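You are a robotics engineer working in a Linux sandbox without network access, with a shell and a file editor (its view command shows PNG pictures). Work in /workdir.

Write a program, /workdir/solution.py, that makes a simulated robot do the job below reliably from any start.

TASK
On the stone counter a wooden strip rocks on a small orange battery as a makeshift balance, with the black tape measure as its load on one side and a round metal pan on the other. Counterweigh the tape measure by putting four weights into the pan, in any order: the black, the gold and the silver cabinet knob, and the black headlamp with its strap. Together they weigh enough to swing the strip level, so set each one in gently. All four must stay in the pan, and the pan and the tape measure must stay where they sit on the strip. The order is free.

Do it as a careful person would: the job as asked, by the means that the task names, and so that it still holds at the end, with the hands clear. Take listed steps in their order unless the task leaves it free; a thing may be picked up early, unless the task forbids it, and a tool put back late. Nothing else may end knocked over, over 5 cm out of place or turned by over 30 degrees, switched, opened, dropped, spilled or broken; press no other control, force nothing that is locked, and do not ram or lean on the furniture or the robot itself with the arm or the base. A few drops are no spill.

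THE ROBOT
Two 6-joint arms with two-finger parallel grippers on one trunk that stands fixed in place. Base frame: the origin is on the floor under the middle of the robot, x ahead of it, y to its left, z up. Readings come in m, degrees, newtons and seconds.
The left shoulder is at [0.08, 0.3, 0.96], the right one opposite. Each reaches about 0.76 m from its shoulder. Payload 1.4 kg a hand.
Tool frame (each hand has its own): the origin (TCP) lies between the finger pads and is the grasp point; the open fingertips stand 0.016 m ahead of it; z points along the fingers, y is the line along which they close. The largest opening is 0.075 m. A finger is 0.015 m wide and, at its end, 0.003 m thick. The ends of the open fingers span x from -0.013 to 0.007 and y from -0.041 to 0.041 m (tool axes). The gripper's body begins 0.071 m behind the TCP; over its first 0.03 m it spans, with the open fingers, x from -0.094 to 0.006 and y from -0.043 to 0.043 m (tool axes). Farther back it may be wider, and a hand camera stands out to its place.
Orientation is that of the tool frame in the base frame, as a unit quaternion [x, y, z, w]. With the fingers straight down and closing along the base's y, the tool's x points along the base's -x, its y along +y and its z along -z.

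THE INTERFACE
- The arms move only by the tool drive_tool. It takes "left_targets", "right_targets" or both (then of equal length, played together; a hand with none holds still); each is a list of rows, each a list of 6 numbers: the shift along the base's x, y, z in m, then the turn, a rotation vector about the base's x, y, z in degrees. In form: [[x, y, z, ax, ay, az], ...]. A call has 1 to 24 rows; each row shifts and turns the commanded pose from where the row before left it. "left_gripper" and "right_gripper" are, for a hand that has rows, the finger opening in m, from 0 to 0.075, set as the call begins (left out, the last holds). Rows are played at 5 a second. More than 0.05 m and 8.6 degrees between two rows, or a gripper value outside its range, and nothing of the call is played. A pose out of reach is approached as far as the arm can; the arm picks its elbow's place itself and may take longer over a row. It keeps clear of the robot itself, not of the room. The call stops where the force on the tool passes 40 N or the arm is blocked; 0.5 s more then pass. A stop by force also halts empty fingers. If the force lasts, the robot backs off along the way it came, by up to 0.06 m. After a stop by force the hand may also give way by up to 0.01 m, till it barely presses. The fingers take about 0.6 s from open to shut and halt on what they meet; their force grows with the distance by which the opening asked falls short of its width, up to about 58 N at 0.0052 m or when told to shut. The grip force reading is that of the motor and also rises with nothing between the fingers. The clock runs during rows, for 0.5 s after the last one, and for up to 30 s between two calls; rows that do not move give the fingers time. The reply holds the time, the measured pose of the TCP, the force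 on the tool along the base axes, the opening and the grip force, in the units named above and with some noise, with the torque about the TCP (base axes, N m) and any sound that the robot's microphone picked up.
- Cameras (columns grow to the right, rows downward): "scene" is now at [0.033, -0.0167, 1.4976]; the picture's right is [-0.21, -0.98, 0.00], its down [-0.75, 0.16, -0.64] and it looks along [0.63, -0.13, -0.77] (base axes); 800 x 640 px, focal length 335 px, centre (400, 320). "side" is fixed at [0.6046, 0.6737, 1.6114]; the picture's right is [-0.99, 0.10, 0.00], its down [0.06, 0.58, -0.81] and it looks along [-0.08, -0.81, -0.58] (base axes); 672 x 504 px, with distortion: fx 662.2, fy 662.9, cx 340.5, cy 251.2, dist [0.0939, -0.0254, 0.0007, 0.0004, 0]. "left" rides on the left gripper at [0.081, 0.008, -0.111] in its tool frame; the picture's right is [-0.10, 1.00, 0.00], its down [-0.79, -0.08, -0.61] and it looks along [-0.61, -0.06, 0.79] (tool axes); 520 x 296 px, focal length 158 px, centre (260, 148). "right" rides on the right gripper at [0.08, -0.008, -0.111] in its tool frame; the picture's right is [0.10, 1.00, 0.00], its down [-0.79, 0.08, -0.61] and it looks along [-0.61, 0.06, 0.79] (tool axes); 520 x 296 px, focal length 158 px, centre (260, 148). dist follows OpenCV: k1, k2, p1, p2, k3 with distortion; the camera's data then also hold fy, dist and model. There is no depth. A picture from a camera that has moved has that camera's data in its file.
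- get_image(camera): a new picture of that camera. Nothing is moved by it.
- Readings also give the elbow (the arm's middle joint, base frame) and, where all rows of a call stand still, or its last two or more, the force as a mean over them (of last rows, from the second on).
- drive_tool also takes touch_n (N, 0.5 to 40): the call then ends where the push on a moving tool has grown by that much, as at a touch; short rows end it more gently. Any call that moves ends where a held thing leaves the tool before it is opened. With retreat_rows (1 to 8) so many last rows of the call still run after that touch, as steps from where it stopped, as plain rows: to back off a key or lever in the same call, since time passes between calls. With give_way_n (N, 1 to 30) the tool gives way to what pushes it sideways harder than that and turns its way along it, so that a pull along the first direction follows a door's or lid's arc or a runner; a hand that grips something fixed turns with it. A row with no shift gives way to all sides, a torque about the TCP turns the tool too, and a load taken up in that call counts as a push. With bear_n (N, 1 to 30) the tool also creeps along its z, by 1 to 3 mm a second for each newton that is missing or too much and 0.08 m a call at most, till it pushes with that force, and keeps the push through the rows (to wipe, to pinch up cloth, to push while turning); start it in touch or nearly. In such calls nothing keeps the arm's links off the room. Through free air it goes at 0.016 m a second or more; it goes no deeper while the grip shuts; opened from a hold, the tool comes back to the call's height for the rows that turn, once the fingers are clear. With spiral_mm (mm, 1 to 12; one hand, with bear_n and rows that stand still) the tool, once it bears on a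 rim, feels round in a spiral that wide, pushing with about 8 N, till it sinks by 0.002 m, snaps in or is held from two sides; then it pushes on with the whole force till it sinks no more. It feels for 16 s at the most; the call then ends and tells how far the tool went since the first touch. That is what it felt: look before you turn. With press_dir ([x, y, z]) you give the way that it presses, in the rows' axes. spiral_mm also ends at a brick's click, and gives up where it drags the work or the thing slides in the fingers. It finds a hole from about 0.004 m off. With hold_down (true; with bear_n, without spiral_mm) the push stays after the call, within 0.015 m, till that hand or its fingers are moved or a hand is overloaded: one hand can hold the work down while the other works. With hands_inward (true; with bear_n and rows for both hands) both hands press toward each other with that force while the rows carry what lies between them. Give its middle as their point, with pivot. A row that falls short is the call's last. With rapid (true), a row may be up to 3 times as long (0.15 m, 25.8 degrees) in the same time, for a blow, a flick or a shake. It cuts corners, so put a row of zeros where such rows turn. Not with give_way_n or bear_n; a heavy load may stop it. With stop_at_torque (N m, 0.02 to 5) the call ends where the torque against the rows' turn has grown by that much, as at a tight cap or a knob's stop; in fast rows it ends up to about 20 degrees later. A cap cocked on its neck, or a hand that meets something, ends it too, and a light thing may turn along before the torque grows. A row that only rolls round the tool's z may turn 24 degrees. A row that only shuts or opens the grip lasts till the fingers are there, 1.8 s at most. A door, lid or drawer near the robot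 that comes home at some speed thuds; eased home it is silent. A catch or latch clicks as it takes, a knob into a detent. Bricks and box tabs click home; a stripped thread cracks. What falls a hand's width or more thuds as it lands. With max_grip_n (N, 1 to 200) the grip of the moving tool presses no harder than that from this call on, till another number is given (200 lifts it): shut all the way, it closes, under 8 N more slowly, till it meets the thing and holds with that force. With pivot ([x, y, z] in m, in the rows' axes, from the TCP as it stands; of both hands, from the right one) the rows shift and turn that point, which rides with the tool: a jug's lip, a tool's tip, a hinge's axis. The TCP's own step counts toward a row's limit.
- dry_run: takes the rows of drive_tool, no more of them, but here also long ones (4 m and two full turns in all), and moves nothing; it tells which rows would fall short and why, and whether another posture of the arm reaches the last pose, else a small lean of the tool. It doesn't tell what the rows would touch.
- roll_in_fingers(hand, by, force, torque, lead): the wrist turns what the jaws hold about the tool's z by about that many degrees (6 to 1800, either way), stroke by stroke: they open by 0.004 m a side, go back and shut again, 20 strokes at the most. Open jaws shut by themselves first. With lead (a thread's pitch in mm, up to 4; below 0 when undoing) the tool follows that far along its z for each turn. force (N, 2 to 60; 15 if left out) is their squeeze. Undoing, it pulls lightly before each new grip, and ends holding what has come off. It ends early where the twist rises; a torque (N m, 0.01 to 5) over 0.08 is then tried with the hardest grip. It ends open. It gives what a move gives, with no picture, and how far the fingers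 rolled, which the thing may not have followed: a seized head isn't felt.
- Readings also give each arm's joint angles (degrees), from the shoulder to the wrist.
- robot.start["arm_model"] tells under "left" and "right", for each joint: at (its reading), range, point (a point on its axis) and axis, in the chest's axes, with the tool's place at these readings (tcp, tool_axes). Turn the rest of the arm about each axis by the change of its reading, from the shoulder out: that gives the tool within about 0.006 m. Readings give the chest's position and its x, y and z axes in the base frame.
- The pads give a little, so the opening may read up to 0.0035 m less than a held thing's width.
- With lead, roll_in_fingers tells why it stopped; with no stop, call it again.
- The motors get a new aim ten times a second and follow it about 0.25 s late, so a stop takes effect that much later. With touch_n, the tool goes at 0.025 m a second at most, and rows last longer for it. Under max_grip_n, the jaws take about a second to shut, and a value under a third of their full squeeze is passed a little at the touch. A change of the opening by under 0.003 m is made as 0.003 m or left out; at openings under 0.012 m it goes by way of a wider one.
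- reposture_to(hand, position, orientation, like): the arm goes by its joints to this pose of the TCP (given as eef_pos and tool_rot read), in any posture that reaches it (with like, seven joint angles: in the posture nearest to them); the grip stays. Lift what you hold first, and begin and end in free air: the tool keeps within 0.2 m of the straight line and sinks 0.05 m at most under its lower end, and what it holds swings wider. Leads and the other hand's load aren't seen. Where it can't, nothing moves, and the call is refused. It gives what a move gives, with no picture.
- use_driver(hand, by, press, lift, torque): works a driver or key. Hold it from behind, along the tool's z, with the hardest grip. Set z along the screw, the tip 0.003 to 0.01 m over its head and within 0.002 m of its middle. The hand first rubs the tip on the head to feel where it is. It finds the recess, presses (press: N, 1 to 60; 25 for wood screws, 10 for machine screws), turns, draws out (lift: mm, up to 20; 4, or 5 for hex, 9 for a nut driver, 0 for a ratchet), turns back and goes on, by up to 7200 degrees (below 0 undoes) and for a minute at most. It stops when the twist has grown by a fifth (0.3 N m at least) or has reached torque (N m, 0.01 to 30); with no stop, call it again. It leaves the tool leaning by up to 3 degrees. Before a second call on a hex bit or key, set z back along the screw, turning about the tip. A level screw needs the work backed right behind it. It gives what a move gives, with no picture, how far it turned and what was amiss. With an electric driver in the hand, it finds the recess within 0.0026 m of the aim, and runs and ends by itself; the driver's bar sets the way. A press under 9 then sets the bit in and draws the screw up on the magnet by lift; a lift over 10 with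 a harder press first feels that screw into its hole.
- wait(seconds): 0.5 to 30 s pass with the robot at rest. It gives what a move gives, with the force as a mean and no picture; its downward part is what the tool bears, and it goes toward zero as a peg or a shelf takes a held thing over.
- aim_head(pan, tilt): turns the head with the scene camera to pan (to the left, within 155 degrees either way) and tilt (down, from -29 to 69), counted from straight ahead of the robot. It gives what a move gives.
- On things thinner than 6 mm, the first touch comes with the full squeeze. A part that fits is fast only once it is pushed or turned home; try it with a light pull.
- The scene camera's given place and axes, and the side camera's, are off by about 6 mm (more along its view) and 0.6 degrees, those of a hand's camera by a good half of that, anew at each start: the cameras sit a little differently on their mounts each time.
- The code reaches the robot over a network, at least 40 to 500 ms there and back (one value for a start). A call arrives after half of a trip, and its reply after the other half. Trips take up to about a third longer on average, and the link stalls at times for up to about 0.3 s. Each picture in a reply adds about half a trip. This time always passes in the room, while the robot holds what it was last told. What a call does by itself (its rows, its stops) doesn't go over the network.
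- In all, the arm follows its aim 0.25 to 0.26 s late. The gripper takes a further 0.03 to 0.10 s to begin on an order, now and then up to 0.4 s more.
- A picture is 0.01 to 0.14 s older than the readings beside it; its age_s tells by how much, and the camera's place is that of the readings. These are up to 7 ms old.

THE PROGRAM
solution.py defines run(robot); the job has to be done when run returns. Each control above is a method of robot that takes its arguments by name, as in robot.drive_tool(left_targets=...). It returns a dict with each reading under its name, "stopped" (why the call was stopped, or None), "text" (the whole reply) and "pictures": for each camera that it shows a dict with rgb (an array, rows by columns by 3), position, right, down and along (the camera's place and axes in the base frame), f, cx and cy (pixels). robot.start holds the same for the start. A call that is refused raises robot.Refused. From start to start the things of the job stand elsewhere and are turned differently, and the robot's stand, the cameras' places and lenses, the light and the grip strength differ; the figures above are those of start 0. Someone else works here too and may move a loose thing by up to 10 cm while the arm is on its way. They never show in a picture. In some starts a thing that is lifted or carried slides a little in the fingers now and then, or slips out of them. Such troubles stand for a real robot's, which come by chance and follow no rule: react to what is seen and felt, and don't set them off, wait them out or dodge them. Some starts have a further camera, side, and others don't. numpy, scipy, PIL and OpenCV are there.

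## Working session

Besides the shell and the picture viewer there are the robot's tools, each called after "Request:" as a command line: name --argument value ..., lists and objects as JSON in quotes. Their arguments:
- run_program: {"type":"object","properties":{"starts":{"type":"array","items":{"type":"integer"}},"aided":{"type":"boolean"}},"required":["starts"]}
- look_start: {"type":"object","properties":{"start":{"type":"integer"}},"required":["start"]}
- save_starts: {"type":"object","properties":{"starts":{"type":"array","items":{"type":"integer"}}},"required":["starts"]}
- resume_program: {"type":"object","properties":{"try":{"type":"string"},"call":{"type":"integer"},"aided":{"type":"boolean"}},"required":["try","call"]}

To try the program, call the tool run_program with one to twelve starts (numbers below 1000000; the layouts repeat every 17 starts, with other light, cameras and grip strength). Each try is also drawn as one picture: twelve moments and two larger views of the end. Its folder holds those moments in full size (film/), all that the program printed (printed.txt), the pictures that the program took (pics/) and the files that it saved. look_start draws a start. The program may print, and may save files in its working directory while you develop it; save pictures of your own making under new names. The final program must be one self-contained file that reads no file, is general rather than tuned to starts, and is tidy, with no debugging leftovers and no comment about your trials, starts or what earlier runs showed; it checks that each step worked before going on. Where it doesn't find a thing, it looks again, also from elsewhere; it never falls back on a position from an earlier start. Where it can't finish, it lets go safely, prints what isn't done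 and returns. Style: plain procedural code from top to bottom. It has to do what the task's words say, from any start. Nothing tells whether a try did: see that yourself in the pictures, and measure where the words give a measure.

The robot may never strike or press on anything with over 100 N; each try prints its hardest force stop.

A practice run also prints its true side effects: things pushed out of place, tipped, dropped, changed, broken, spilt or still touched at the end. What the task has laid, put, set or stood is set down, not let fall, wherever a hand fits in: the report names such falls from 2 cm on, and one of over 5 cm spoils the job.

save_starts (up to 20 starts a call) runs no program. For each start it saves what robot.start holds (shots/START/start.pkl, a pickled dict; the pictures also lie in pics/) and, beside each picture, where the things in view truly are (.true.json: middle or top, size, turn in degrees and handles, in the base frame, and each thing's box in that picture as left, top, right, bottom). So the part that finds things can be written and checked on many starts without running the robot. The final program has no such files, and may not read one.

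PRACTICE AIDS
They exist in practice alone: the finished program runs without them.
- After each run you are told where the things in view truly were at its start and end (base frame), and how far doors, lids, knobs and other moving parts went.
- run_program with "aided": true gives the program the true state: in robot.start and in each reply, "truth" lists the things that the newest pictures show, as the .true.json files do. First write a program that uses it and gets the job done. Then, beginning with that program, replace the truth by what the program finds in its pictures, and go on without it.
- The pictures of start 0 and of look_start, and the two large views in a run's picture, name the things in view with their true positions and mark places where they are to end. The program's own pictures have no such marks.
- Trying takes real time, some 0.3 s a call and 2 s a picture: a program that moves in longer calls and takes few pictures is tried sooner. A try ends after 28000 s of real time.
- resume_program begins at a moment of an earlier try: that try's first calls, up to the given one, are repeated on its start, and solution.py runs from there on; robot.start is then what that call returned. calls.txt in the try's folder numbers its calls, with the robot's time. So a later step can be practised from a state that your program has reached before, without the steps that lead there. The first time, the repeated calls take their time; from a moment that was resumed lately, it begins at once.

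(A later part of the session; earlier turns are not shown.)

```bash
cd /workdir; cat src/a_head.py src/b_vision.py
```

```text
"""Counterweigh the tape measure: set the headlamp and three cabinet knobs into the pan.

The head camera's picture of the stone counter serves as a map.  A hand camera finds its own
place on that map by the stone's pattern, and things are measured by fitting their outlines to
the pictures.  Poses are 4 x 4 matrices in the map's frame, lengths are in m, angles in degrees.
"""
from itertools import product

import cv2
import numpy as np
from numpy.linalg import inv, norm
from scipy.spatial import ConvexHull
from scipy.spatial.transform import Rotation

TOP = 0.915                      # height of the counter
SIDE = {'left': 1, 'right': -1}

READINGS = {}                    # the robot's newest reply
HANDS = {}                       # per hand: camera mount, error of its readings, joint lag, load
SCENE = {}                       # map, counter's edge, balance, pan and weights


class Trouble(Exception):
    """A step did not work."""


# ---------------------------------------------------------------- geometry

def rotation(vector):
    return cv2.Rodrigues(np.asarray(vector, float))[0]


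def turn(degrees, axis='z'):
    return rotation(np.radians(degrees) * np.eye(3)['xyz'.index(axis)])


def frame(place=(0, 0, 0), axes=np.eye(3)):
    pose = np.eye(4)
    pose[:3, :3], pose[:3, 3] = axes, place
    return pose


def apply(pose, points):
    return np.asarray(points, float) @ pose[:3, :3].T + pose[:3, 3]


def nudge(pose, twist):
    return frame(pose[:3, 3] + twist[:3], rotation(twist[3:]) @ pose[:3, :3])


def gap(goal, pose):
    """The twist (shift, rotation vector in radians) that takes pose to goal."""
    return np.r_[goal[:3, 3] - pose[:3, 3], Rotation.from_matrix(goal[:3, :3] @ pose[:3, :3].T).as_rotvec()]


def raised(pose, height):
    return frame((0, 0, height)) @ pose


def yaw_of(pose):
    return np.degrees(np.arctan2(-pose[0, 1], pose[1, 1]))


def wrap(degrees):
    return (degrees + 180) % 360 - 180


def grid(*axes):
    return np.stack(np.meshgrid(*axes, indexing='ij'), -1).reshape(-1, len(axes))


def lathe(*profile, at=(0, 0, 0), sides=24):
    a = np.arange(sides) * 2 * np.pi / sides
    return np.vstack([np.c_[r * np.cos(a), r * np.sin(a), 0 * a + z] for r, z in profile]) + at


def block(low, high, bevel=0.0):
    low, high, corners = np.array(low), np.array(high), grid(*[(-1, 1)] * 3)
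    return np.vstack([(low + high) / 2 + corners * ((high - low) / 2 - bevel * (1 - e)) for e in np.eye(3)])


def shape(parts, rings=()):
    """A body made of convex parts; rings are further lines that show on its surface."""
    return dict(parts=parts, rings=list(rings), points=np.vstack(parts),
                planes=[np.unique(ConvexHull(p).equations.round(5), axis=0) for p in parts])


def outside(points, body):
    """Per point in the body's frame, a lower bound on its distance from the body; below zero inside."""
    return np.min([(points @ planes[:, :3].T + planes[:, 3]).max(1) for planes in body['planes']], 0)


def distance(points, body, pose):
    local = apply(inv(pose), points)
    rough = norm(local, axis=1).min() - norm(body['points'], axis=1).max()
    return rough if rough > .04 else outside(local, body).min()


def headlamp(pose, top):
    """The headlamp as it rests in some pose: rolled strap, case and lens.  Top is the strap's upper face."""
    parts = [apply(pose, part) for part in (lathe((.031, -COIL[2]), (.031, 0), at=COIL),
                                            block((.0173, -.021, 0), (.036, .021, .0347), .0028),
                                            lathe((.011, .034), (.011, .041), sides=12)[:, ::-1] + (0, 0, .0173))]
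    rings = [apply(pose, lathe((.0045, 0), at=(.027, .011, .036), sides=12)), apply(top, lathe((.031, 0))),
             apply(pose, lathe((.0115, .041))[:, ::-1] + (0, 0, .0173))]
    return dict(shape(parts, rings), top=top, case=shape(parts[1:]))


KNOB = shape([lathe((.0133, 0), (.0157, .003), (.0157, .007), (.006, .0127)),
              lathe((.006, .0117), (.006, .0214)), lathe((.006, .0214), (.0086, .026))],
             [lathe((.0157, .0062)), lathe((.0138, .0085)), lathe((.0086, .026))])
COIL = np.array([-.0125, 0, .026])          # top of the headlamp's rolled strap; its lens faces +x
HEADLAMP = headlamp(np.eye(4), frame(COIL))
SLANT = frame((COIL[0], 0, .0304), turn(-8.7, 'y'))
UPTURNED = headlamp(SLANT @ frame((-COIL[0], 0, 0), turn(180, 'x')), SLANT)
FLOOR, RIM = .005, .0455
PAN = shape([lathe((.0505, 0), (.0575, RIM), sides=48)], [lathe((.0575, RIM), sides=48)])
ON_STRIP = frame((0, .181, .012))           # the pan's seat; the strip runs along its own y
STRIP = shape([block((-.025, -.25, 0), (.025, .25, .012)), block((-.04, -.197, .012), (.04, -.121, .052), .006)])
BALANCE = shape(STRIP['parts'] + [apply(ON_STRIP, PAN['points'])], [apply(ON_STRIP, PAN['rings'][0])])
TIPPED = 4.1                                # slope of the strip while the tape's end is down


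def strip_pose(foot, slope):
    """The strip, rocked on the edge of the battery that stands at foot."""
    return foot @ frame((0, -.013, .017), turn(slope, 'x')) @ frame((0, .013, 0))


# One finger in the tool frame, with y counted outward from its pad, and the gripper's body.
FINGER_BACK = np.array([(5.5, 2.7, 12.6), (5.5, 7.2, -12.1), (5.8, 11.1, -22.3), (5.4, 22.4, -47.9)]) / 1e3
FINGER_FRONT = np.array([(-.6, 0, 14.5), (-5.5, 0, 14.8), (-18.7, 0, .4), (-27.5, .6, -10)]) / 1e3
FINGER = np.vstack([FINGER_BACK, FINGER_FRONT, [(.0055, 0, .0126), (-.0055, .0027, .0148)],
                    grid((.006, -.07), (0, .024), (-.06, -.071))])
PALM = block((-.094, -.045, -.17), (.008, .045, -.071))


def fingers(width, points=FINGER):
    return [(points + (0, width / 2, 0)) * (1, side, 1) for side in (1, -1)]


# ---------------------------------------------------------------- pictures

def camera(picture):
    axes = Rotation.from_matrix(np.array([picture[k] for k in ('right', 'down', 'along')]).T).as_matrix()
    lens = np.array([[picture['f'], 0, picture['cx'] - .5], [0, picture['f'], picture['cy'] - .5], [0, 0, 1]])
    return dict(pose=frame(picture['position'], axes), lens=lens, rgb=picture['rgb'], edges={}, located=True,
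                hidden=np.zeros(picture['rgb'].shape[:2], bool))


def project(cam, points):
    q = (points - cam['pose'][:3, 3]) @ (cam['pose'][:3, :3] @ cam['lens'].T)
    return q[..., :2] / np.maximum(q[..., 2:], 1e-3)


def homography(cam):
    """From (x, y) on the counter to pixels."""
    return cam['lens'] @ inv(cam['pose'])[:3] @ np.array([[1, 0, 0], [0, 1, 0], [0, 0, TOP], [0, 0, 1]])


def cover(cam, solids, grow=2):
    """The pixels that convex solids take up."""
    mask = np.zeros(cam['rgb'].shape[:2], np.uint8)
    for points in solids:
        points = points[apply(inv(cam['pose']), points)[:, 2] > .005]
        if len(points) > 2:
            cv2.fillConvexPoly(mask, cv2.convexHull(project(cam, points).clip(-3e3, 3e3).round().astype(np.int32)), 1)
    return cv2.dilate(mask, np.ones((2 * grow + 1,) * 2, np.uint8)) > 0


def sample(image, pixels, beyond=0):
    return cv2.remap(image, pixels.astype(np.float32), None, cv2.INTER_LINEAR, borderValue=beyond)


def warp(image, to_image, size, fine=3):
    scale = np.array([[1, 0, (1 - fine) / 2], [0, 1, (1 - fine) / 2], [0, 0, fine]]) / fine
    big = cv2.warpPerspective(image, to_image @ scale, (size[1] * fine, size[0] * fine),
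                              flags=cv2.INTER_LINEAR | cv2.WARP_INVERSE_MAP, borderMode=cv2.BORDER_REPLICATE)
    return cv2.resize(big, size[::-1], interpolation=cv2.INTER_AREA)


def pattern(image, mask):
    """The stone's pattern within the mask, freed of light and shade."""
    mask = mask.astype(np.float32)

    def blur(values, sigma):
        return cv2.GaussianBlur(values * mask, (0, 0), sigma) / (cv2.GaussianBlur(mask, (0, 0), sigma) + 1e-4)
    detail = blur(image, .7) - blur(image, 6)
    return detail / np.sqrt(blur(detail ** 2, 12) + 2e-4) * mask


def match_stone(cam, solids, reach):
    """Patches of the map found again in a hand picture: counter points, pixels, weight matrices."""
    head, size = SCENE['map'], cam['rgb'].shape[:2]
    grey, head_grey = (np.log(c['rgb'].mean(2, dtype=np.float32) + 12) for c in (cam, head))
    rays = grid(np.arange(size[0]), np.arange(size[1]), [1])[:, [1, 0, 2]] @ inv(homography(cam)).T
    spots = np.c_[rays[:, :2] / np.maximum(rays[:, 2:], 1e-6), np.full(len(rays), TOP)].reshape(*size, 3)
    x, y, _ = np.moveaxis(apply(inv(SCENE['foot']), spots), -1, 0)
    to_map = homography(head) @ inv(homography(cam))
    bare = (x > SCENE['edge'] + .008) & (x < .4) & (y > -.33) & (y < .7) & ~cam['hidden'] & ~cover(cam, solids)
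    both = bare & (warp(SCENE['covered'], to_map, size, 1) < .1)
    expected = pattern(warp(head_grey, to_map, size), both)
    if reach > 10:
        seen, (w, h) = pattern(grey, ~cam['hidden']), (24, 12)
    else:
        seen, (w, h) = pattern(warp(warp(grey, inv(to_map), head_grey.shape, 2), to_map, size, 1), bare), (14, 8)
    seen = np.pad(seen, reach)
    found = []
    for v, u in grid(np.arange(h, size[0] - h, 6), np.arange(w, size[1] - w, 12)):
        patch = np.s_[v - h:v + h + 1, u - w:u + w + 1]
        if not both[v, u] or both[patch].mean() < .6:
            continue
        s = cv2.matchTemplate(seen[v - h:v + h + 2 * reach + 1, u - w:u + w + 2 * reach + 1],
                              expected[patch], cv2.TM_CCOEFF_NORMED)
        _, peak, _, (i, j) = cv2.minMaxLoc(s)
        if peak < .45 or not (0 < i < 2 * reach and 0 < j < 2 * reach):
            continue
        s = s[j - 1:j + 2, i - 1:i + 2]
        skew = (s[0, 2] + s[2, 0] - s[0, 0] - s[2, 2]) / 4
        bend = np.array([[3 * peak - s[1].sum(), skew], [skew, 3 * peak - s[:, 1].sum()]])
        sharpness, axes = np.linalg.eigh(bend)
        if sharpness[0] > 1e-4:
            fine = np.linalg.solve(bend, [s[1, 2] - s[1, 0], s[2, 1] - s[0, 1]]).clip(-2, 2) / 2
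            found.append((spots[v, u], fine + (u + i - reach, v + j - reach),
                          (axes * np.sqrt(np.minimum(sharpness / (1.05 - peak), .6))).T))
    return [np.array(column) for column in zip(*found)]


def locate(cam, solids, doubt, first_reach):
    """A hand camera's pose on the map, and the number of patches that agree with it."""
    guess, twist, prior = cam['pose'], np.zeros(6), 1 / (doubt * np.repeat([1, 5], 3)) ** 2

    def misfit(twist):
        return np.einsum('nij,nj->ni', weights, project(dict(cam, pose=nudge(guess, twist)), spots) - pixels)
    for reach in (first_reach, 8, 4, 3):
        matches = match_stone(dict(cam, pose=nudge(guess, twist)), solids, reach)
        if not matches:
            return guess, 0
        spots, pixels, weights = matches
        for scale in np.repeat((12, 6, 3, 1.5, .8) if reach > 10 else (2, 1, .5, .5), 2):
            error = misfit(twist)
            rates = np.stack([misfit(twist + d) - error for d in np.eye(6) * 1e-5], -1) / 1e-5
            trust = 1 / (1 + (error ** 2).sum(1) / scale ** 2) ** 2
            twist = twist - np.linalg.solve(np.einsum('n,nia,nib->ab', trust, rates, rates) + np.diag(prior),
                                            np.einsum('n,nia,ni->a', trust, rates, error) + prior * twist)
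    return nudge(guess, twist), (norm(misfit(twist), axis=1) < .6).sum()


def trace(cam, line, most=150):
    """Evenly spaced points along a polyline, and its normals in the picture."""
    steps = np.diff(project(cam, line), axis=0)
    lengths = norm(steps, axis=1) + 1e-9
    ends = np.r_[0, np.cumsum(lengths)]
    at = np.linspace(0, ends[-1], int(np.clip(ends[-1] / 2, 4, most)) + 2)[1:-1]
    i = np.searchsorted(ends, at) - 1
    return (line[i] + (line[i + 1] - line[i]) * ((at - ends[i]) / lengths[i])[:, None],
            steps[i, ::-1] * (1, -1) / lengths[i, None])


def outline(cam, body, pose):
    """Points on the body's silhouette and rings, and their normals in the picture."""
    loops = []
    for part in body['parts']:
        part = apply(pose, part)
        loops.append(part[cv2.convexHull(project(cam, part).astype(np.float32), returnPoints=False).ravel()])
    hulls = [project(cam, loop).astype(np.float32) for loop in loops]
    traces = []
    for k, loop in enumerate(loops + [apply(pose, ring) for ring in body['rings']]):
        points, normals = trace(cam, np.vstack([loop, loop[:1]]))
        depth = np.array([[cv2.pointPolygonTest(hull, pixel, True) for hull in hulls]
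                          for pixel in project(cam, points).tolist()])
        if k < len(loops):
            keep = (np.delete(depth, k, 1) < -.1).all(1)
        else:
            toward = cam['pose'][:3, 3] - points
            toward /= norm(toward, axis=1, keepdims=True)
            clear = [outside(apply(inv(pose), points + way * toward), body) > 0 for way in (.003, .008, .02, .04)]
            keep = (depth.max(1) > 1) & np.all(clear, 0)
        traces.append((points[keep], normals[keep]))
    return [np.vstack(column) for column in zip(*traces)]


def edge_strength(cam, pixels, normals, blur):
    """Per pixel, from -1 to 1, how clearly the picture has an edge across the normal."""
    zoom = 2 if blur <= 1 else 1
    if blur not in cam['edges']:
        grey = cam['rgb'].mean(2, dtype=np.float32)
        slopes = np.zeros((zoom * grey.shape[0], zoom * grey.shape[1], 3), np.float32)
        for layer in [grey] + [1.2 * (colour - grey) for colour in np.moveaxis(cam['rgb'], 2, 0)]:
            layer = cv2.resize(layer, None, fx=zoom, fy=zoom, interpolation=cv2.INTER_CUBIC)
            layer = cv2.GaussianBlur(layer, (0, 0), zoom * blur)
            du, dv = cv2.Sobel(layer, -1, 1, 0), cv2.Sobel(layer, -1, 0, 1)
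            for k, (a, b) in enumerate(((du, du), (du, dv), (dv, dv))):
                slopes[..., k] += a * b
        light = cv2.resize(cv2.GaussianBlur(grey, (0, 0), 6), None, fx=zoom, fy=zoom)[..., None]
        slopes *= (zoom / 8 * (blur + .7) / (light / 2 + 40)) ** 2
        cam['edges'][blur] = slopes
    uu, uv, vv = np.moveaxis(sample(cam['edges'][blur], (pixels + .5) * zoom - .5), -1, 0)
    a, b = normals.T.astype(np.float32)
    across = (uu * a * a + 2 * uv * a * b + vv * b * b).clip(0)
    across, along = np.sqrt(across), np.sqrt((uu + vv - across).clip(0))
    return (across - along) / (across + along + .15)


def in_sight(cam, pixels):
    return sample(cam['hidden'].view(np.uint8), pixels, 1) == 0


def settle(views, pose, spread, blurs, pull):
    """Move a pose, within the spread of each twist component, till the views' lines lie on edges."""
    axes = np.diag(spread)[np.array(spread) > 0]
    lines = []
    for cam, points, normals in views:
        pixels = project(cam, points)
        keep = in_sight(cam, pixels[None])[0]
        if keep.any():
            rates = [project(cam, points + .1 * (a[:3] + np.cross(a[3:], points - pose[:3, 3]))) - pixels for a in axes]
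            lines.append((cam, pixels[keep], 10 * np.array(rates)[:, keep].reshape(len(axes), -1), normals[keep]))
    if not lines:
        return pose, 0.0
    random, mean, cov = np.random.default_rng(0), np.zeros(len(axes)), np.eye(len(axes))
    for blur in blurs:
        tries = np.vstack([mean, random.multivariate_normal(mean, cov, 600)])
        strength = np.hstack([edge_strength(cam, pixels + (tries @ rates).reshape(len(tries), -1, 2), normals, blur)
                              for cam, pixels, rates, normals in lines])
        score = strength.sum(1) / (strength.shape[1] + 8)
        order = np.argsort(pull * (tries ** 2).sum(1) - score)
        mean, best = tries[order[:10]].mean(0), tries[order[:24]]
        cov = 1.6 * (best - mean).T @ (best - mean) / len(best) + 1e-5 * np.eye(len(axes))
    return nudge(pose, mean @ axes), score[order[0]]


def best_of(found):
    return max(found, key=lambda pair: pair[1])


def fit(cams, body, pose, spread):
    """The pose nearby at which the body's outline suits the pictures best, and its score."""
    spread, views = np.array(spread, float), [(c, *outline(c, body, pose)) for c in cams]
    pose, _ = best_of(settle(views, pose, spread, blurs, .004) for blurs in ((2, 2, 1, 1, .5, .5, .5), (.5,) * 5))
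    return settle([(c, *outline(c, body, pose)) for c in cams], pose, .3 * spread, (1, .5, .5, .5, .5), .001)


def scan(cams, body, poses, cell, pitch, blur):
    """Slide the body over a square round each pose; the best (score, pose) of each, best first."""
    steps = np.arange(pitch - cell, cell, 2 * pitch) / 2
    shifts, found = grid(steps, steps, [0]), []
    for pose in poses:
        total, count = np.zeros(len(shifts)), 20
        for cam in cams:
            points, normals = outline(cam, body, pose)
            if len(points):
                pixels = project(cam, points + shifts[:, None])
                keep = in_sight(cam, pixels)
                total, count = total + (edge_strength(cam, pixels, normals, blur) * keep).sum(1), count + keep.sum(1)
        score = total / count
        found.append((score.max(), frame(shifts[score.argmax()]) @ pose))
    return sorted(found, key=lambda f: -f[0])
```

```bash
cd /workdir; cat src/c_arm.py src/d_scene.py
```

```text
# ---------------------------------------------------------------- arms

PLAY = np.radians([.12, .75, .38, .35, .14, .15])   # how far each joint trails its command

# A hand strays from its readings by offsets of the map, of the tool and of the six joints.
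OFFSET_DOUBT = np.repeat([.012, .012, .003, .01, .02, .02], 3)
OFFSET_DRIFT = np.repeat([.001, .002, .0005, .002, .001, .001], 3)


def tool(place, heading, tilt):
    """A hand pose: the fingers close level and lean from straight down toward the heading."""
    return frame(place, turn(heading) @ turn(180 - tilt, 'y'))


def tilt_of(pose):
    return np.degrees(np.arccos(-pose[2, 2]))


def bearing(hand, place):
    """The heading from the arm's first axis to a place."""
    return np.degrees(np.arctan2(place[1] - .3 * SIDE[hand], place[0] - .06))


def reading(hand):
    return frame(READINGS[hand + '_eef_pos'], Rotation.from_quat(READINGS[hand + '_tool_rot']).as_matrix())


def width(hand):
    return READINGS[hand + '_gripper_width']


def joints(hand, pose):
    """For a pose as read: the six joint angles in radians, and the tool's twist per joint."""
    x, _, z, place = pose[:3].T
    base, up, wrist = np.array([.06, .3 * SIDE[hand], .96]), np.array([0, 0, 1]), place - .044 * x - .1662 * z
    yaw = np.arctan2(wrist[1] - base[1], wrist[0] - base[0])
    out, across, _ = turn(np.degrees(yaw)).T
    pitch = np.arctan2(-z[2], z @ out)
    normal = np.sin(pitch) * out + np.cos(pitch) * up
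    shoulder, upper, lower = base + .02 * out, .264, .2522
    arm = wrist - .074 * (np.cos(pitch) * out - np.sin(pitch) * up) - shoulder
    bend = np.arccos(np.clip((arm @ arm - upper ** 2 - lower ** 2) / (2 * upper * lower), -1, 1))
    lift = np.arctan2(arm[2], arm @ out) + np.arctan2(lower * np.sin(bend), upper + lower * np.cos(bend))
    elbow = shoulder + upper * (np.cos(lift) * out + np.sin(lift) * up)
    angles = yaw, -lift, bend, pitch + lift - bend, np.arcsin(z @ across), np.arctan2(pose[:3, 1] @ normal, -x @ normal)
    axes = np.array([up, across, across, across, normal, z])
    levers = place - np.array([base, shoulder, elbow, shoulder + arm, wrist, wrist])
    return np.array(angles), np.hstack([np.cross(axes, levers), axes]).T


def stray(hand, pose):
    """The tool's twist per offset, at a pose as read."""
    rates = np.hstack([np.eye(6), np.zeros((6, 6)), joints(hand, pose)[1]])
    rates[:3, 3:6] = np.cross(pose[:3, 3] - (.6, 0, .95), np.eye(3))
    rates[:3, 6:9] = rates[3:, 9:12] = pose[:3, :3]
    return rates


def on_map(hand, pose):
    return nudge(pose, stray(hand, pose) @ HANDS[hand]['offsets'])


def as_read(hand, pose):
    rough = nudge(pose, -stray(hand, pose) @ HANDS[hand]['offsets'])
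    return nudge(pose, -stray(hand, rough) @ HANDS[hand]['offsets'])


def where(hand):
    return on_map(hand, reading(hand))


def learn_offsets(hand, seen, doubts):
    """One Kalman step on a hand's offsets, from its pose as seen with these doubts in place and turn."""
    state, now = HANDS[hand], reading(hand)
    way, rates = gap(now, state['last_seen']), stray(hand, now)
    cov = state['cov'] + np.diag(OFFSET_DRIFT ** 2) * (.3 + norm(way[:3]) / .2 + norm(way[3:]))
    gain = cov @ rates.T @ inv(rates @ cov @ rates.T + np.diag(np.repeat(doubts, 3) ** 2))
    state.update(offsets=state['offsets'] + gain @ (gap(seen, now) - rates @ state['offsets']),
                 cov=cov - gain @ rates @ cov, last_seen=now)


def ease(hand, pose):
    """How far the arm is from full stretch and from the wrist's limits at a pose, in degrees of elbow bend."""
    _, _, bend, pitch, yaw, roll = np.degrees(joints(hand, as_read(hand, pose))[0])
    return min(bend, 2 * (102 - pitch), 2 * (74 + pitch), 2 * (80 - abs(yaw)), 2 * (116 - abs(roll)))


def drive(robot, hand, rows):
    state = HANDS[hand]
    for first in range(0, len(rows), 24):
        READINGS.update(robot.drive_tool(**{hand + '_targets': rows[first:first + 24]}))
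        if READINGS['stopped']:
            state['lag'] = np.zeros(6)
            raise Trouble(f"the {hand} hand was stopped: {READINGS['stopped']}")
        if state['load'] and width(hand) < state['step']['shut'] - .008:
            raise Trouble(f"the {state['load']['name']} slipped out")


def move(robot, hand, goal, pace=.03):
    """One straight move that also takes up the play of the joints that reverse."""
    state, now, goal = HANDS[hand], reading(hand), as_read(hand, goal)
    path = np.array([joints(hand, nudge(now, gap(goal, now) * part))[0] for part in np.linspace(0, 1, 9)])
    steps, lag = np.diff(path, axis=0), state['lag']
    for _ in range(10):
        slack, lag = lag - state['lag'], state['lag']
        for step in steps:
            lag = np.clip(lag + step + slack / len(steps), -PLAY, PLAY)
    aim = gap(nudge(goal, joints(hand, goal)[1] @ (lag - state['lag'])), now) * np.repeat([1, 180 / np.pi], 3)
    count = int(max(norm(aim[:3]) / pace, norm(aim[3:]) / 6)) + 1
    drive(robot, hand, [(aim / count).tolist()] * count)
    end = joints(hand, reading(hand))[0]
    moved = end - path[0]
    one_way = (abs(moved) > .35 * PLAY) & (abs(steps).sum(0) < abs(steps.sum(0)) + .2 * PLAY)
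    state['lag'] = np.where(one_way, np.sign(moved) * PLAY, np.clip(lag + path[-1] - end, -PLAY, PLAY))


def swung(hand, pose, height):
    """The pose that the shoulder joint alone makes of a pose, to bring the hand to that height."""
    read = as_read(hand, pose)
    shoulder = frame((.06, .3 * SIDE[hand], .96), turn(np.degrees(joints(hand, read)[0][0]))) @ frame((.02, 0, 0))
    out, _, up = apply(inv(shoulder), read[:3, 3])
    angle = np.arctan2(up, out) - np.arcsin(min(1, (up + height - pose[2, 3]) / np.hypot(out, up)))
    return on_map(hand, shoulder @ frame(axes=turn(np.degrees(angle), 'y')) @ inv(shoulder) @ read)


def lifted(hand, pose, height):
    """The pose at another height: straight above where the arm can make that, else swung up."""
    above = raised(pose, height - pose[2, 3])
    return above if ease(hand, above) > 35 else swung(hand, pose, height)


def align(robot, hand, goal, height, within=.0012):
    """Bring the hand to where a dip of the shoulder from about that height ends at the goal."""
    for _ in range(9):
        now = where(hand)
        miss = gap(goal, swung(hand, now, goal[2, 3]))
        if norm(miss[:2]) < within and norm(miss[3:]) < .03:
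            return
        move(robot, hand, swung(hand, goal, np.clip(now[2, 3], height - .003, height + .003)), .01)
    if norm(gap(goal, swung(hand, where(hand), goal[2, 3]))[:2]) > .004:
        raise Trouble(f'the {hand} hand does not settle')


def dip(robot, hand, height):
    """Lower the hand by the shoulder alone, so that no joint reverses, till it arrives or rests."""
    stalls, before, end = 0, np.inf, swung(hand, where(hand), height)
    for _ in range(10):
        rest = where(hand)[2, 3] - height
        stalls = stalls + 1 if before - rest < .0006 else 0
        if rest < .0012 or (stalls and rest < .0035) or (stalls > 1 and rest < .007):
            return
        if stalls > 1 or norm(gap(end, swung(hand, where(hand), height))[:2]) > .008:
            break
        move(robot, hand, swung(hand, where(hand), height + max(0, .45 * rest - .002)), .008)
        before = rest
    raise Trouble(f'the {hand} hand does not come down')


def rise(robot, hand, height):
    for _ in range(5):
        if where(hand)[2, 3] > height - .007:
            return
        move(robot, hand, swung(hand, where(hand), height), .012)
    raise Trouble(f'the {hand} hand does not come up')


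def set_fingers(robot, hand, opening):
    order = {hand + '_targets': [[0.0] * 6] * 3, hand + '_gripper': float(np.clip(opening, 0, .075))}
    for _ in range(2):
        READINGS.update(robot.drive_tool(**order, max_grip_n=25))
        if not READINGS['stopped']:
            return


# ---------------------------------------------------------------- looking

def solids_of(*things):
    return [apply(pose, part) for body, pose in things for part in body['parts']]


def lying(state, name=None):
    """The weights, or those of one kind, that are on the 'counter' or in the 'pan'."""
    return [w for w in SCENE['weights'] if w['state'] == state and name in (None, w['name'])]


def standing(but=None):
    """(body, pose) of everything known on the counter."""
    return ([(STRIP, SCENE['strip']), (PAN, SCENE['pan'])]
            + [(w['body'], w['pose']) for w in lying('counter') + lying('pan') if w is not but])


def snap(robot, name):
    return camera(robot.get_image(camera=name)['pictures'][name])


def calibrate(hand, cams):
    """Find where the camera truly sits on the hand from the open fingers' edges."""
    mount = HANDS[hand]['mount']
    cams = [dict(cam, pose=mount) for cam in cams]
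    lines = fingers(width(hand), FINGER_BACK) + fingers(width(hand), FINGER_FRONT)
    seen, score = settle([(cam, *trace(cam, line)) for cam in cams for line in lines], mount,
                         (.003, .002, .004, .005, .005, .005), (2, 2, 1, 1) + (.5,) * 6, .002)
    if score > .3:
        HANDS[hand].update(mount=mount @ inv(seen) @ mount, calibrated=True)


def look(robot, hand, doubt=.005):
    """Take a hand picture, and renew that hand's offsets from the stone's pattern."""
    state, cam = HANDS[hand], dict(snap(robot, hand), hand=hand)
    cam['pose'] = where(hand) @ state['mount']
    cam['fingers'] = cover(dict(cam, pose=state['mount']), fingers(width(hand)) + [PALM])
    cam['hidden'] = cam['fingers'].copy()
    if state['load']:
        cam['hidden'] |= cover(dict(cam, pose=state['mount']), solids_of((state['load']['body'], state['hold'])))
    for reach in (22, 45) if doubt > .005 else (22,):
        pose, cam['agree'] = locate(cam, solids_of(*standing()), doubt, reach)
        if cam['agree'] >= 45:
            learn_offsets(hand, pose @ inv(state['mount']), (.0004, .0012))
            return dict(cam, pose=where(hand) @ state['mount'])
    return dict(cam, located=False)


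def map_counter(robot):
    """Find the balance and the counter's front edge with the head camera."""
    for pan, tilt in ((0, 32), (-15, 42), (15, 42)):
        READINGS.update(robot.aim_head(pan=pan, tilt=tilt))
        head = snap(robot, 'scene')
        places = grid(np.arange(.5, .9, .12), np.arange(-.3, .31, .12), np.arange(-15, 16, 5))
        found = scan([head], BALANCE, [strip_pose(frame((x, y, TOP), turn(a)), TIPPED) for x, y, a in places],
                     .12, .005, 1.5)
        strip, score = fit([head], BALANCE, found[0][1], (.006, .004, .008, 0, 0, .03))
        foot = strip @ inv(strip_pose(np.eye(4), TIPPED))
        head['pose'], foot = (raised(pose, TOP - foot[2, 3]) for pose in (head['pose'], foot))
        offsets = np.arange(-.08, -.35, -.002)
        points, normals = trace(head, apply(foot, [(0, -.3, -.03), (0, .5, -.03)]))
        line = edge_strength(head, project(head, points + offsets[:, None, None] * foot[:3, 0]), normals, 1).mean(1)
        if score > .28 and line.max() > .2:
            first = np.argmax(line > .75 * line.max())
            strip = strip_pose(foot, TIPPED)
            SCENE.update(map=head, foot=foot, slope=TIPPED, strip=strip, pan=strip @ ON_STRIP,
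                         weights=[], mistaken=[], dropped=False,
                         edge=offsets[first + line[first:first + 5].argmax()],
                         covered=cover(head, solids_of((BALANCE, strip)), 1).astype(np.float32))
            return
    raise Trouble('the balance was not found')


def search(cams, body, lean, count):
    """The best places for a body, flat on the counter or leaning on the strip: (score, pose), best first."""
    knob, others = body is KNOB, standing()
    cell, pitch, blur, yaws = (.03, .0025, 1, [0]) if knob else (.07, .005, 1.5, np.arange(0, 360, 20))
    rows, places = [-.065] if lean else np.arange(SCENE['edge'] + .01 + cell / 2, .04, cell), []
    for x, y, yaw in grid(rows, np.arange(-.33, .42, cell), yaws):
        axes = turn(-lean, 'y') @ turn(yaw)
        places.append(SCENE['foot'] @ frame((x, y, -(body['points'] @ axes[2]).min()), axes))
    cams = [dict(cam, hidden=cam['hidden'] | cover(cam, solids_of(*others), 0)) for cam in cams]
    places = [pose for _, pose in scan(cams, body, places, cell, pitch, blur)
              if all(distance(apply(pose, [(0, 0, .004), (0, 0, .02)]), *thing) > .012 for thing in others)]
    if knob:
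        places = [pose for _, pose in scan(cams, body, places[:100], .007, .001, .5)]
    spread, found, best = (.003, .003, .002, .1, .1, .1) if lean else (.003, .003, 0, 0, 0, 0 if knob else .15), [], []
    for pose in places[:6 + 3 * count]:
        pose, _ = fit(cams, body, pose, spread)
        doubts = sum(norm(pose[:3, 3] - place) < .012 for place in SCENE['mistaken']) if knob else .5 * (lean > 0)
        found.append((scan(cams, body, [pose], .0015, .0005, .5)[0][0] - .05 * doubts, pose))
    for score, pose in sorted(found, key=lambda f: -f[0]):
        if all(norm(gap(pose, other)[:2]) > .028 for _, other in best):
            best.append((score, pose))
    return best[:count]
```

```bash
cd /workdir; cat src/e_plan.py src/g_job.py
```

```text
# ---------------------------------------------------------------- planning

# Grips: the TCP's place on the weight before the hand is twisted round the weight's axis, the twists
# in tens of degrees, and the fingers' width when open and when shut on it.
BY_FLANGE = [dict(at=(-.0045, 0, .0285), twists=range(36), opening=.04, shut=.017)]
BY_CASE = [dict(at=(.019, 0, .03), twists=[0], opening=.066, shut=.045)]            # clears the pan's rim
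BY_STRAP = [dict(at=(x, 0, .0234), twists=twists, opening=.075, shut=.063)          # to turn the headlamp
            for x, twists in ((-.0165, range(-3, 4)), (-.0125, range(15, 22)))]
BY_EDGE = [dict(at=(x, -.0392 * side, .04), twists=[9 * side], opening=.04, shut=.021)    # only to pull it
           for x in (-.0195, -.0295) for side in (1, -1)]
KNOB['grips'] = dict(pan=BY_FLANGE, counter=BY_FLANGE, pull=[])
HEADLAMP['grips'] = dict(pan=BY_CASE, counter=BY_STRAP, pull=BY_STRAP + BY_EDGE)
UPTURNED['grips'] = dict(pan=[dict(BY_CASE[0], at=(.021, 0, .0355))], counter=BY_STRAP, pull=BY_STRAP)
IN_THE_WAY = .16                 # a knob this near the headlamp may hinder the hand


def dense(line):
    return np.vstack([np.linspace(a, b, int(norm(b - a) / .006) + 2) for a, b in zip(line, line[1:])])


FINGER_EDGES = np.vstack([dense(FINGER_BACK), dense(FINGER_BACK * (1, 0, 1)), dense(FINGER_FRONT)])
ACROSS = np.linspace(-1, 1, 7)
PALM_AND_CAMERA = np.vstack([grid([.01], .045 * ACROSS, .049 * ACROSS - .12),
                             grid(.051 * ACROSS - .043, .045 * ACROSS, [-.07]),
                             grid(.04 * ACROSS + .062, .022 * ACROSS[::2], (-.1, -.134))])


def hand_points(opening):
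    return np.vstack(fingers(opening, FINGER_EDGES) + [PALM_AND_CAMERA])


def swept(grip, tilt):
    """Points on the open hand, and on its fingertips' way down."""
    tips, up = np.vstack(fingers(grip['opening'], FINGER[[0, 1, 5, 6, 7]])), tool((0, 0, 0), 0, tilt)[2, :3]
    return np.vstack([hand_points(grip['opening']), tips + .02 * up, tips + .04 * up])


def axis_of(weight):
    return frame(COIL * (1, 1, 0) * (weight['name'] == 'headlamp'))


def twisted(weight, grip, tilt):
    """Per twist of a grip: the twist, the hand's pose on the weight, and the cost of nearness to its case."""
    for k in grip['twists']:
        pose = axis_of(weight) @ frame(axes=turn(10 * k)) @ inv(axis_of(weight)) @ tool(grip['at'], 0, tilt)
        points = apply(pose, hand_points(grip['opening']))
        spare = outside(points, weight['body']['case']).min() if weight['name'] == 'headlamp' else 1
        if spare > .003:
            yield k, pose, 6e5 * max(0, .012 - spare) ** 2


def room(points, things):
    """How far the points keep from the things, and from the counter, whose height is known better."""
    x, _, z = apply(inv(SCENE['foot']), points).T
    return min([np.maximum(z + .004, SCENE['edge'] - x).min()] + [distance(points, *thing) for thing in things])


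def headroom(weight, pose):
    """How far a weight at this pose, and lifted off it, keeps from everything else."""
    points = apply(pose, np.vstack([weight['body']['points'] + (0, 0, height) for height in (0, .02)]))
    return min(distance(points, *thing) for thing in standing(weight))


def effort(hand, pose, points, things):
    """The cost of a hand pose; it grows with tilt, with stretch and with nearness to things."""
    offset, tilt = abs(wrap(yaw_of(pose) - bearing(hand, pose[:3, 3]))), tilt_of(pose)
    bend = ease(hand, pose) if offset < 85 else 0
    spare = room(apply(pose, points), things) if bend > 24 else 0
    if spare < .004:
        return np.inf
    return (1.2e6 * max(0, .015 - spare) ** 2 + .003 * offset ** 2 + max(.3 * tilt, tilt - 38)
            + max(0, 48 - bend) ** 2 / 8)


def pan_tilt(weight):
    """The least tilt at which the left hand reaches into the pan with this weight."""
    heading = bearing('left', SCENE['pan'][:3, 3])
    place = SCENE['pan'][:3, 3] + turn(heading) @ ((0, 0, .06) if weight['name'] == 'knob' else (.019, 0, .038))
    return next((tilt for tilt in range(44, 68) if ease('left', tool(place, heading, tilt)) > 76 - .8 * tilt), 68)


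def plan_for(weight, away_from=None):
    """The first step of the cheapest way into the pan, or else out of another weight's way.

    Only the left hand reaches the pan, so the way may lead over spots on the counter.  A state of
    the weight is a spot and one of 36 yaws; a step takes it with some hand, tilt and twist of grip.
    """
    others, axis = standing(weight), axis_of(weight)
    spots = np.vstack([(weight['pose'] @ axis)[:3, 3],
                       apply(SCENE['foot'], grid(SCENE['edge'] + np.array([.042, .062]), np.arange(-.2, .37, .05), [0]))])
    poses = np.array([[frame(spot, turn(yaw_of(weight['pose']) + 10 * k)) @ inv(axis) for k in range(36)]
                      for spot in spots])
    spare = np.array([[headroom(weight, pose) for pose in row] for row in poses])
    inland = (inv(SCENE['foot']) @ poses)[..., 0, 3] - SCENE['edge']
    lying_cost = np.where((spare > .014) & (inland > .033), 40 * norm(spots - spots[0], axis=1, keepdims=True)
                          + 600 * (.04 - spare).clip(0) + 700 * (.06 - inland).clip(0), np.inf)

    def steps(hands, tilts, then):
        found, costs = [], []
        for hand, tilt, grip in product(hands, tilts, weight['body']['grips'][then]):
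            points, goals = swept(grip, tilt), poses @ tool(grip['at'], 0, tilt)
            table = np.array([[effort(hand, goal, points, others) for goal in row] for row in goals])
            for k, pose, cost in twisted(weight, grip, tilt):
                found.append(dict(grip, hand=hand, weight=weight, grip=pose, then=then))
                costs.append(np.roll(table, -k, 1) + cost)
        return found, np.array(costs)

    if away_from is None:
        least = pan_tilt(weight)
        last, last_cost = steps(['left'], range(least, min(least + 10, 70), 3), 'pan')
        to_go = last_cost.min(0)
        if to_go[0, 0] < 65:
            return last[last_cost[:, 0, 0].argmin()]
    else:
        apart = norm(spots - away_from['pose'][:3, 3], axis=1, keepdims=True) + np.zeros(36)
        to_go = np.where(apart > max(IN_THE_WAY, apart[0, 0]) + .02, 0, np.inf)
    relay, relay_cost = steps(SIDE, range(45 if weight['name'] == 'knob' else 30, 66, 5), 'counter')
    direct = to_go[0, 0]
    for _ in range(4):
        put = relay_cost + lying_cost + to_go
        total = 30 + relay_cost + put.min((1, 2), keepdims=True)
        to_go = np.minimum(to_go, total.min(0))
    if to_go[0, 0] == np.inf:
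        return None
    if to_go[0, 0] == direct:
        return last[last_cost[:, 0, 0].argmin()]
    best = total[:, 0, 0].argmin()
    return dict(relay[best], spot=poses[divmod(put[best].argmin(), 36)])


def plan_pull(lamp):
    """The cheapest step that pulls the headlamp from beside the balance toward the counter's edge."""
    others, found = standing(lamp), [(None, -1e3)]
    way = SCENE['edge'] + .042 - (inv(SCENE['foot']) @ lamp['pose'] @ axis_of(lamp))[0, 3]
    for aside in np.arange(-2, 3) * .6 * way if way < -.012 else []:
        track = [frame(SCENE['foot'][:3, :3] @ (way, aside, 0) * part) @ lamp['pose'] for part in (0, .3, .6, 1)]
        spare = [min(distance(apply(pose, lamp['body']['points']), *thing) for thing in others) for pose in track]
        if min(spare) < min(spare[0] - .001, .008):
            continue
        for hand, tilt, grip in product(SIDE, range(15, 66, 5), lamp['body']['grips']['pull']):
            for _, pose, cost in twisted(lamp, grip, tilt):
                cost += sum(effort(hand, place @ pose, swept(grip, tilt), others) for place in track)
                cost += 200 * abs(aside) + 3e3 * max(0, .035 - headroom(lamp, track[-1])) + 60 * (len(grip['twists']) < 2)
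                found.append((dict(grip, hand=hand, weight=lamp, grip=pose, then='pull', spot=track[-1]), -cost))
    return best_of(found)[0]


def plan():
    """The next step: the headlamp goes into the pan first, then the knobs from left to right."""
    first, *rest = sorted(lying('counter'), key=lambda w: (w['name'] == 'knob', -w['pose'][1, 3]))
    lamp = first['name'] == 'headlamp'
    step = plan_pull(first) if lamp and headroom(first, first['pose']) < .012 else None
    step = step or plan_for(first) or (plan_pull(first) if lamp else None)
    for weight in sorted(rest, key=lambda w: norm(gap(w['pose'], first['pose'])[:2])):
        if not lamp:
            step = step or plan_for(weight)
        elif norm(gap(weight['pose'], first['pose'])[:2]) < IN_THE_WAY:
            step = step or plan_for(weight, first)
    if not step:
        SCENE['mistaken'].append(first['pose'][:3, 3])
        raise Trouble(f"there is no room to take the {first['name']}")
    return step


# ---------------------------------------------------------------- the job

def prepare(robot):
    """Get the arms out of the head camera's way and map the counter."""
    for hand in SIDE:
        if hand not in HANDS:
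            mount = inv(reading(hand)) @ camera(robot.start['pictures'][hand])['pose']
            HANDS[hand] = dict(mount=mount, calibrated=False, offsets=np.zeros(18), cov=np.diag(OFFSET_DOUBT ** 2),
                               last_seen=reading(hand), lag=np.zeros(6), load=None)
            move(robot, hand, tool(reading(hand)[:3, 3] * (1, 1, 0) + (-.03, 0, .97), 0, 0))
        park(robot, hand)
    map_counter(robot)


def free_hands(robot):
    """Put back what is still held, and park both hands.  What slipped out over the pan lies in it."""
    READINGS.update(robot.wait(seconds=1.5))
    for hand, state in HANDS.items():
        weight = state['load']
        if weight and width(hand) < state['step']['shut'] - .008:
            floor = SCENE['pan'] @ frame((0, 0, FLOOR + COIL[2] * (weight['name'] == 'knob')))
            pose = upright(where(hand) @ state['hold'], floor)
            over_pan = where(hand)[2, 3] > floor[2, 3] + .02 and norm(gap(pose, floor)[:2]) < .075
            weight.update(pose=frame(floor[:3, 3], pose[:3, :3]), state='pan' if over_pan else 'lost')
            state['load'], SCENE['dropped'] = None, True
        elif weight:
            rise(robot, hand, where(hand)[2, 3] + .02)
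            put_on_counter(robot, dict(state['step'], spot=weight['pose']))
        if where(hand)[0, 3] > .4:
            rise(robot, hand, where(hand)[2, 3] + .05)
        park(robot, hand)


def view_counter(robot, attempt):
    """Pictures of the counter from the head and, in each attempt from somewhat elsewhere, from both hands."""
    SCENE['map'] = dict(snap(robot, 'scene'), pose=SCENE['map']['pose'])
    cams, aside = [SCENE['map']], (0, .04, -.04)[attempt % 3]
    for hand, views in (('right', ((-.12, .15, 10), (-.19, .09, 10))), ('left', ((.19, .15, -15), (.06, .09, -15)))):
        park(robot, 'right')
        set_fingers(robot, hand, .075)
        for along, height, heading in views:
            view = tool(apply(SCENE['foot'], (-.19, along + aside, height)), heading, 35)
            while ease(hand, view) < 35 and view[0, 3] > .4:
                view[0, 3] -= .005
            travel(robot, hand, view)
            if not HANDS[hand]['calibrated']:
                calibrate(hand, [camera(robot.start['pictures'][hand]), snap(robot, hand)])
            cams.append(look(robot, hand, .012))
    return [cam for cam in cams if cam['located']]


def find_weights(cams):
    """Find the weights on the counter.  A faint one, or one more than expected, has to score higher."""
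    SCENE['weights'] = lying('pan')
    lamp_rests = list(product((HEADLAMP, UPTURNED), (0, 24, 40))) if SCENE['dropped'] else [(HEADLAMP, 0)]
    for name, rests, total in (('headlamp', lamp_rests, 1), ('knob', [(KNOB, 0)], 3)):
        found = [(score, pose, body) for body, lean in rests for score, pose in search(cams, body, lean, total)]
        for score, pose, body in sorted(found, key=lambda f: -f[0])[:total]:
            expected = len(lying('pan', name) + lying('counter', name)) < total
            note('found', name, round(score, 2), expected, pose, np.round([f[0] for f in found], 2))
            if score > (.23 if not expected or SCENE['slope'] < TIPPED else .19 if lying('counter') else .15):
                if not expected:
                    lying('pan', name)[-1]['state'] = 'lost'
                SCENE['weights'].append(dict(name=name, body=body, pose=pose, state='counter'))
    SCENE['covered'] = cover(SCENE['map'], solids_of(*standing()), 1).astype(np.float32)


def fill_pan(robot):
    if not lying('counter', 'headlamp') + lying('pan', 'headlamp'):
        raise Trouble('the headlamp was not found')
    for _ in range(12):
        if not lying('counter'):
            return
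        step = plan()
        note('step', step['hand'], step['weight']['name'], step['then'])
        park(robot, 'left' if step['hand'] == 'right' else 'right')
        grasp(robot, step)
        if step['then'] == 'pull':
            pull(robot, step)
            return
        lift(robot, step['hand'])
        if step['then'] == 'pan':
            put_in_pan(robot, step)
        else:
            put_on_counter(robot, step)


def give_up(robot):
    for _ in range(3):
        try:
            free_hands(robot)
            break
        except (Trouble, robot.Refused) as trouble:
            print(f'While letting go: {trouble}.')
    print(f"Not done: the strip was not seen level; {len(lying('pan'))} of the 4 weights were set into the pan.")


def run(robot):
    READINGS.update(robot.start)
    for attempt in range(14):
        try:
            if SCENE:
                free_hands(robot)
            else:
                prepare(robot)
            cams = view_counter(robot, attempt)
            note('survey', len(cams))
            see_pan(cams)
            find_weights(cams)
            if SCENE['slope'] < TIPPED and lying('pan') and not lying('counter'):
                free_hands(robot)
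                print('Done: the weights are in the pan and the strip has swung level.')
                return
            fill_pan(robot)
        except (Trouble, robot.Refused) as trouble:
            note('TROUBLE', str(trouble))
            print(f"{READINGS['t']:.0f} {trouble}")
    if SCENE:
        give_up(robot)
    else:
        print('Not done: the balance was not found, and no weight was moved.')
```

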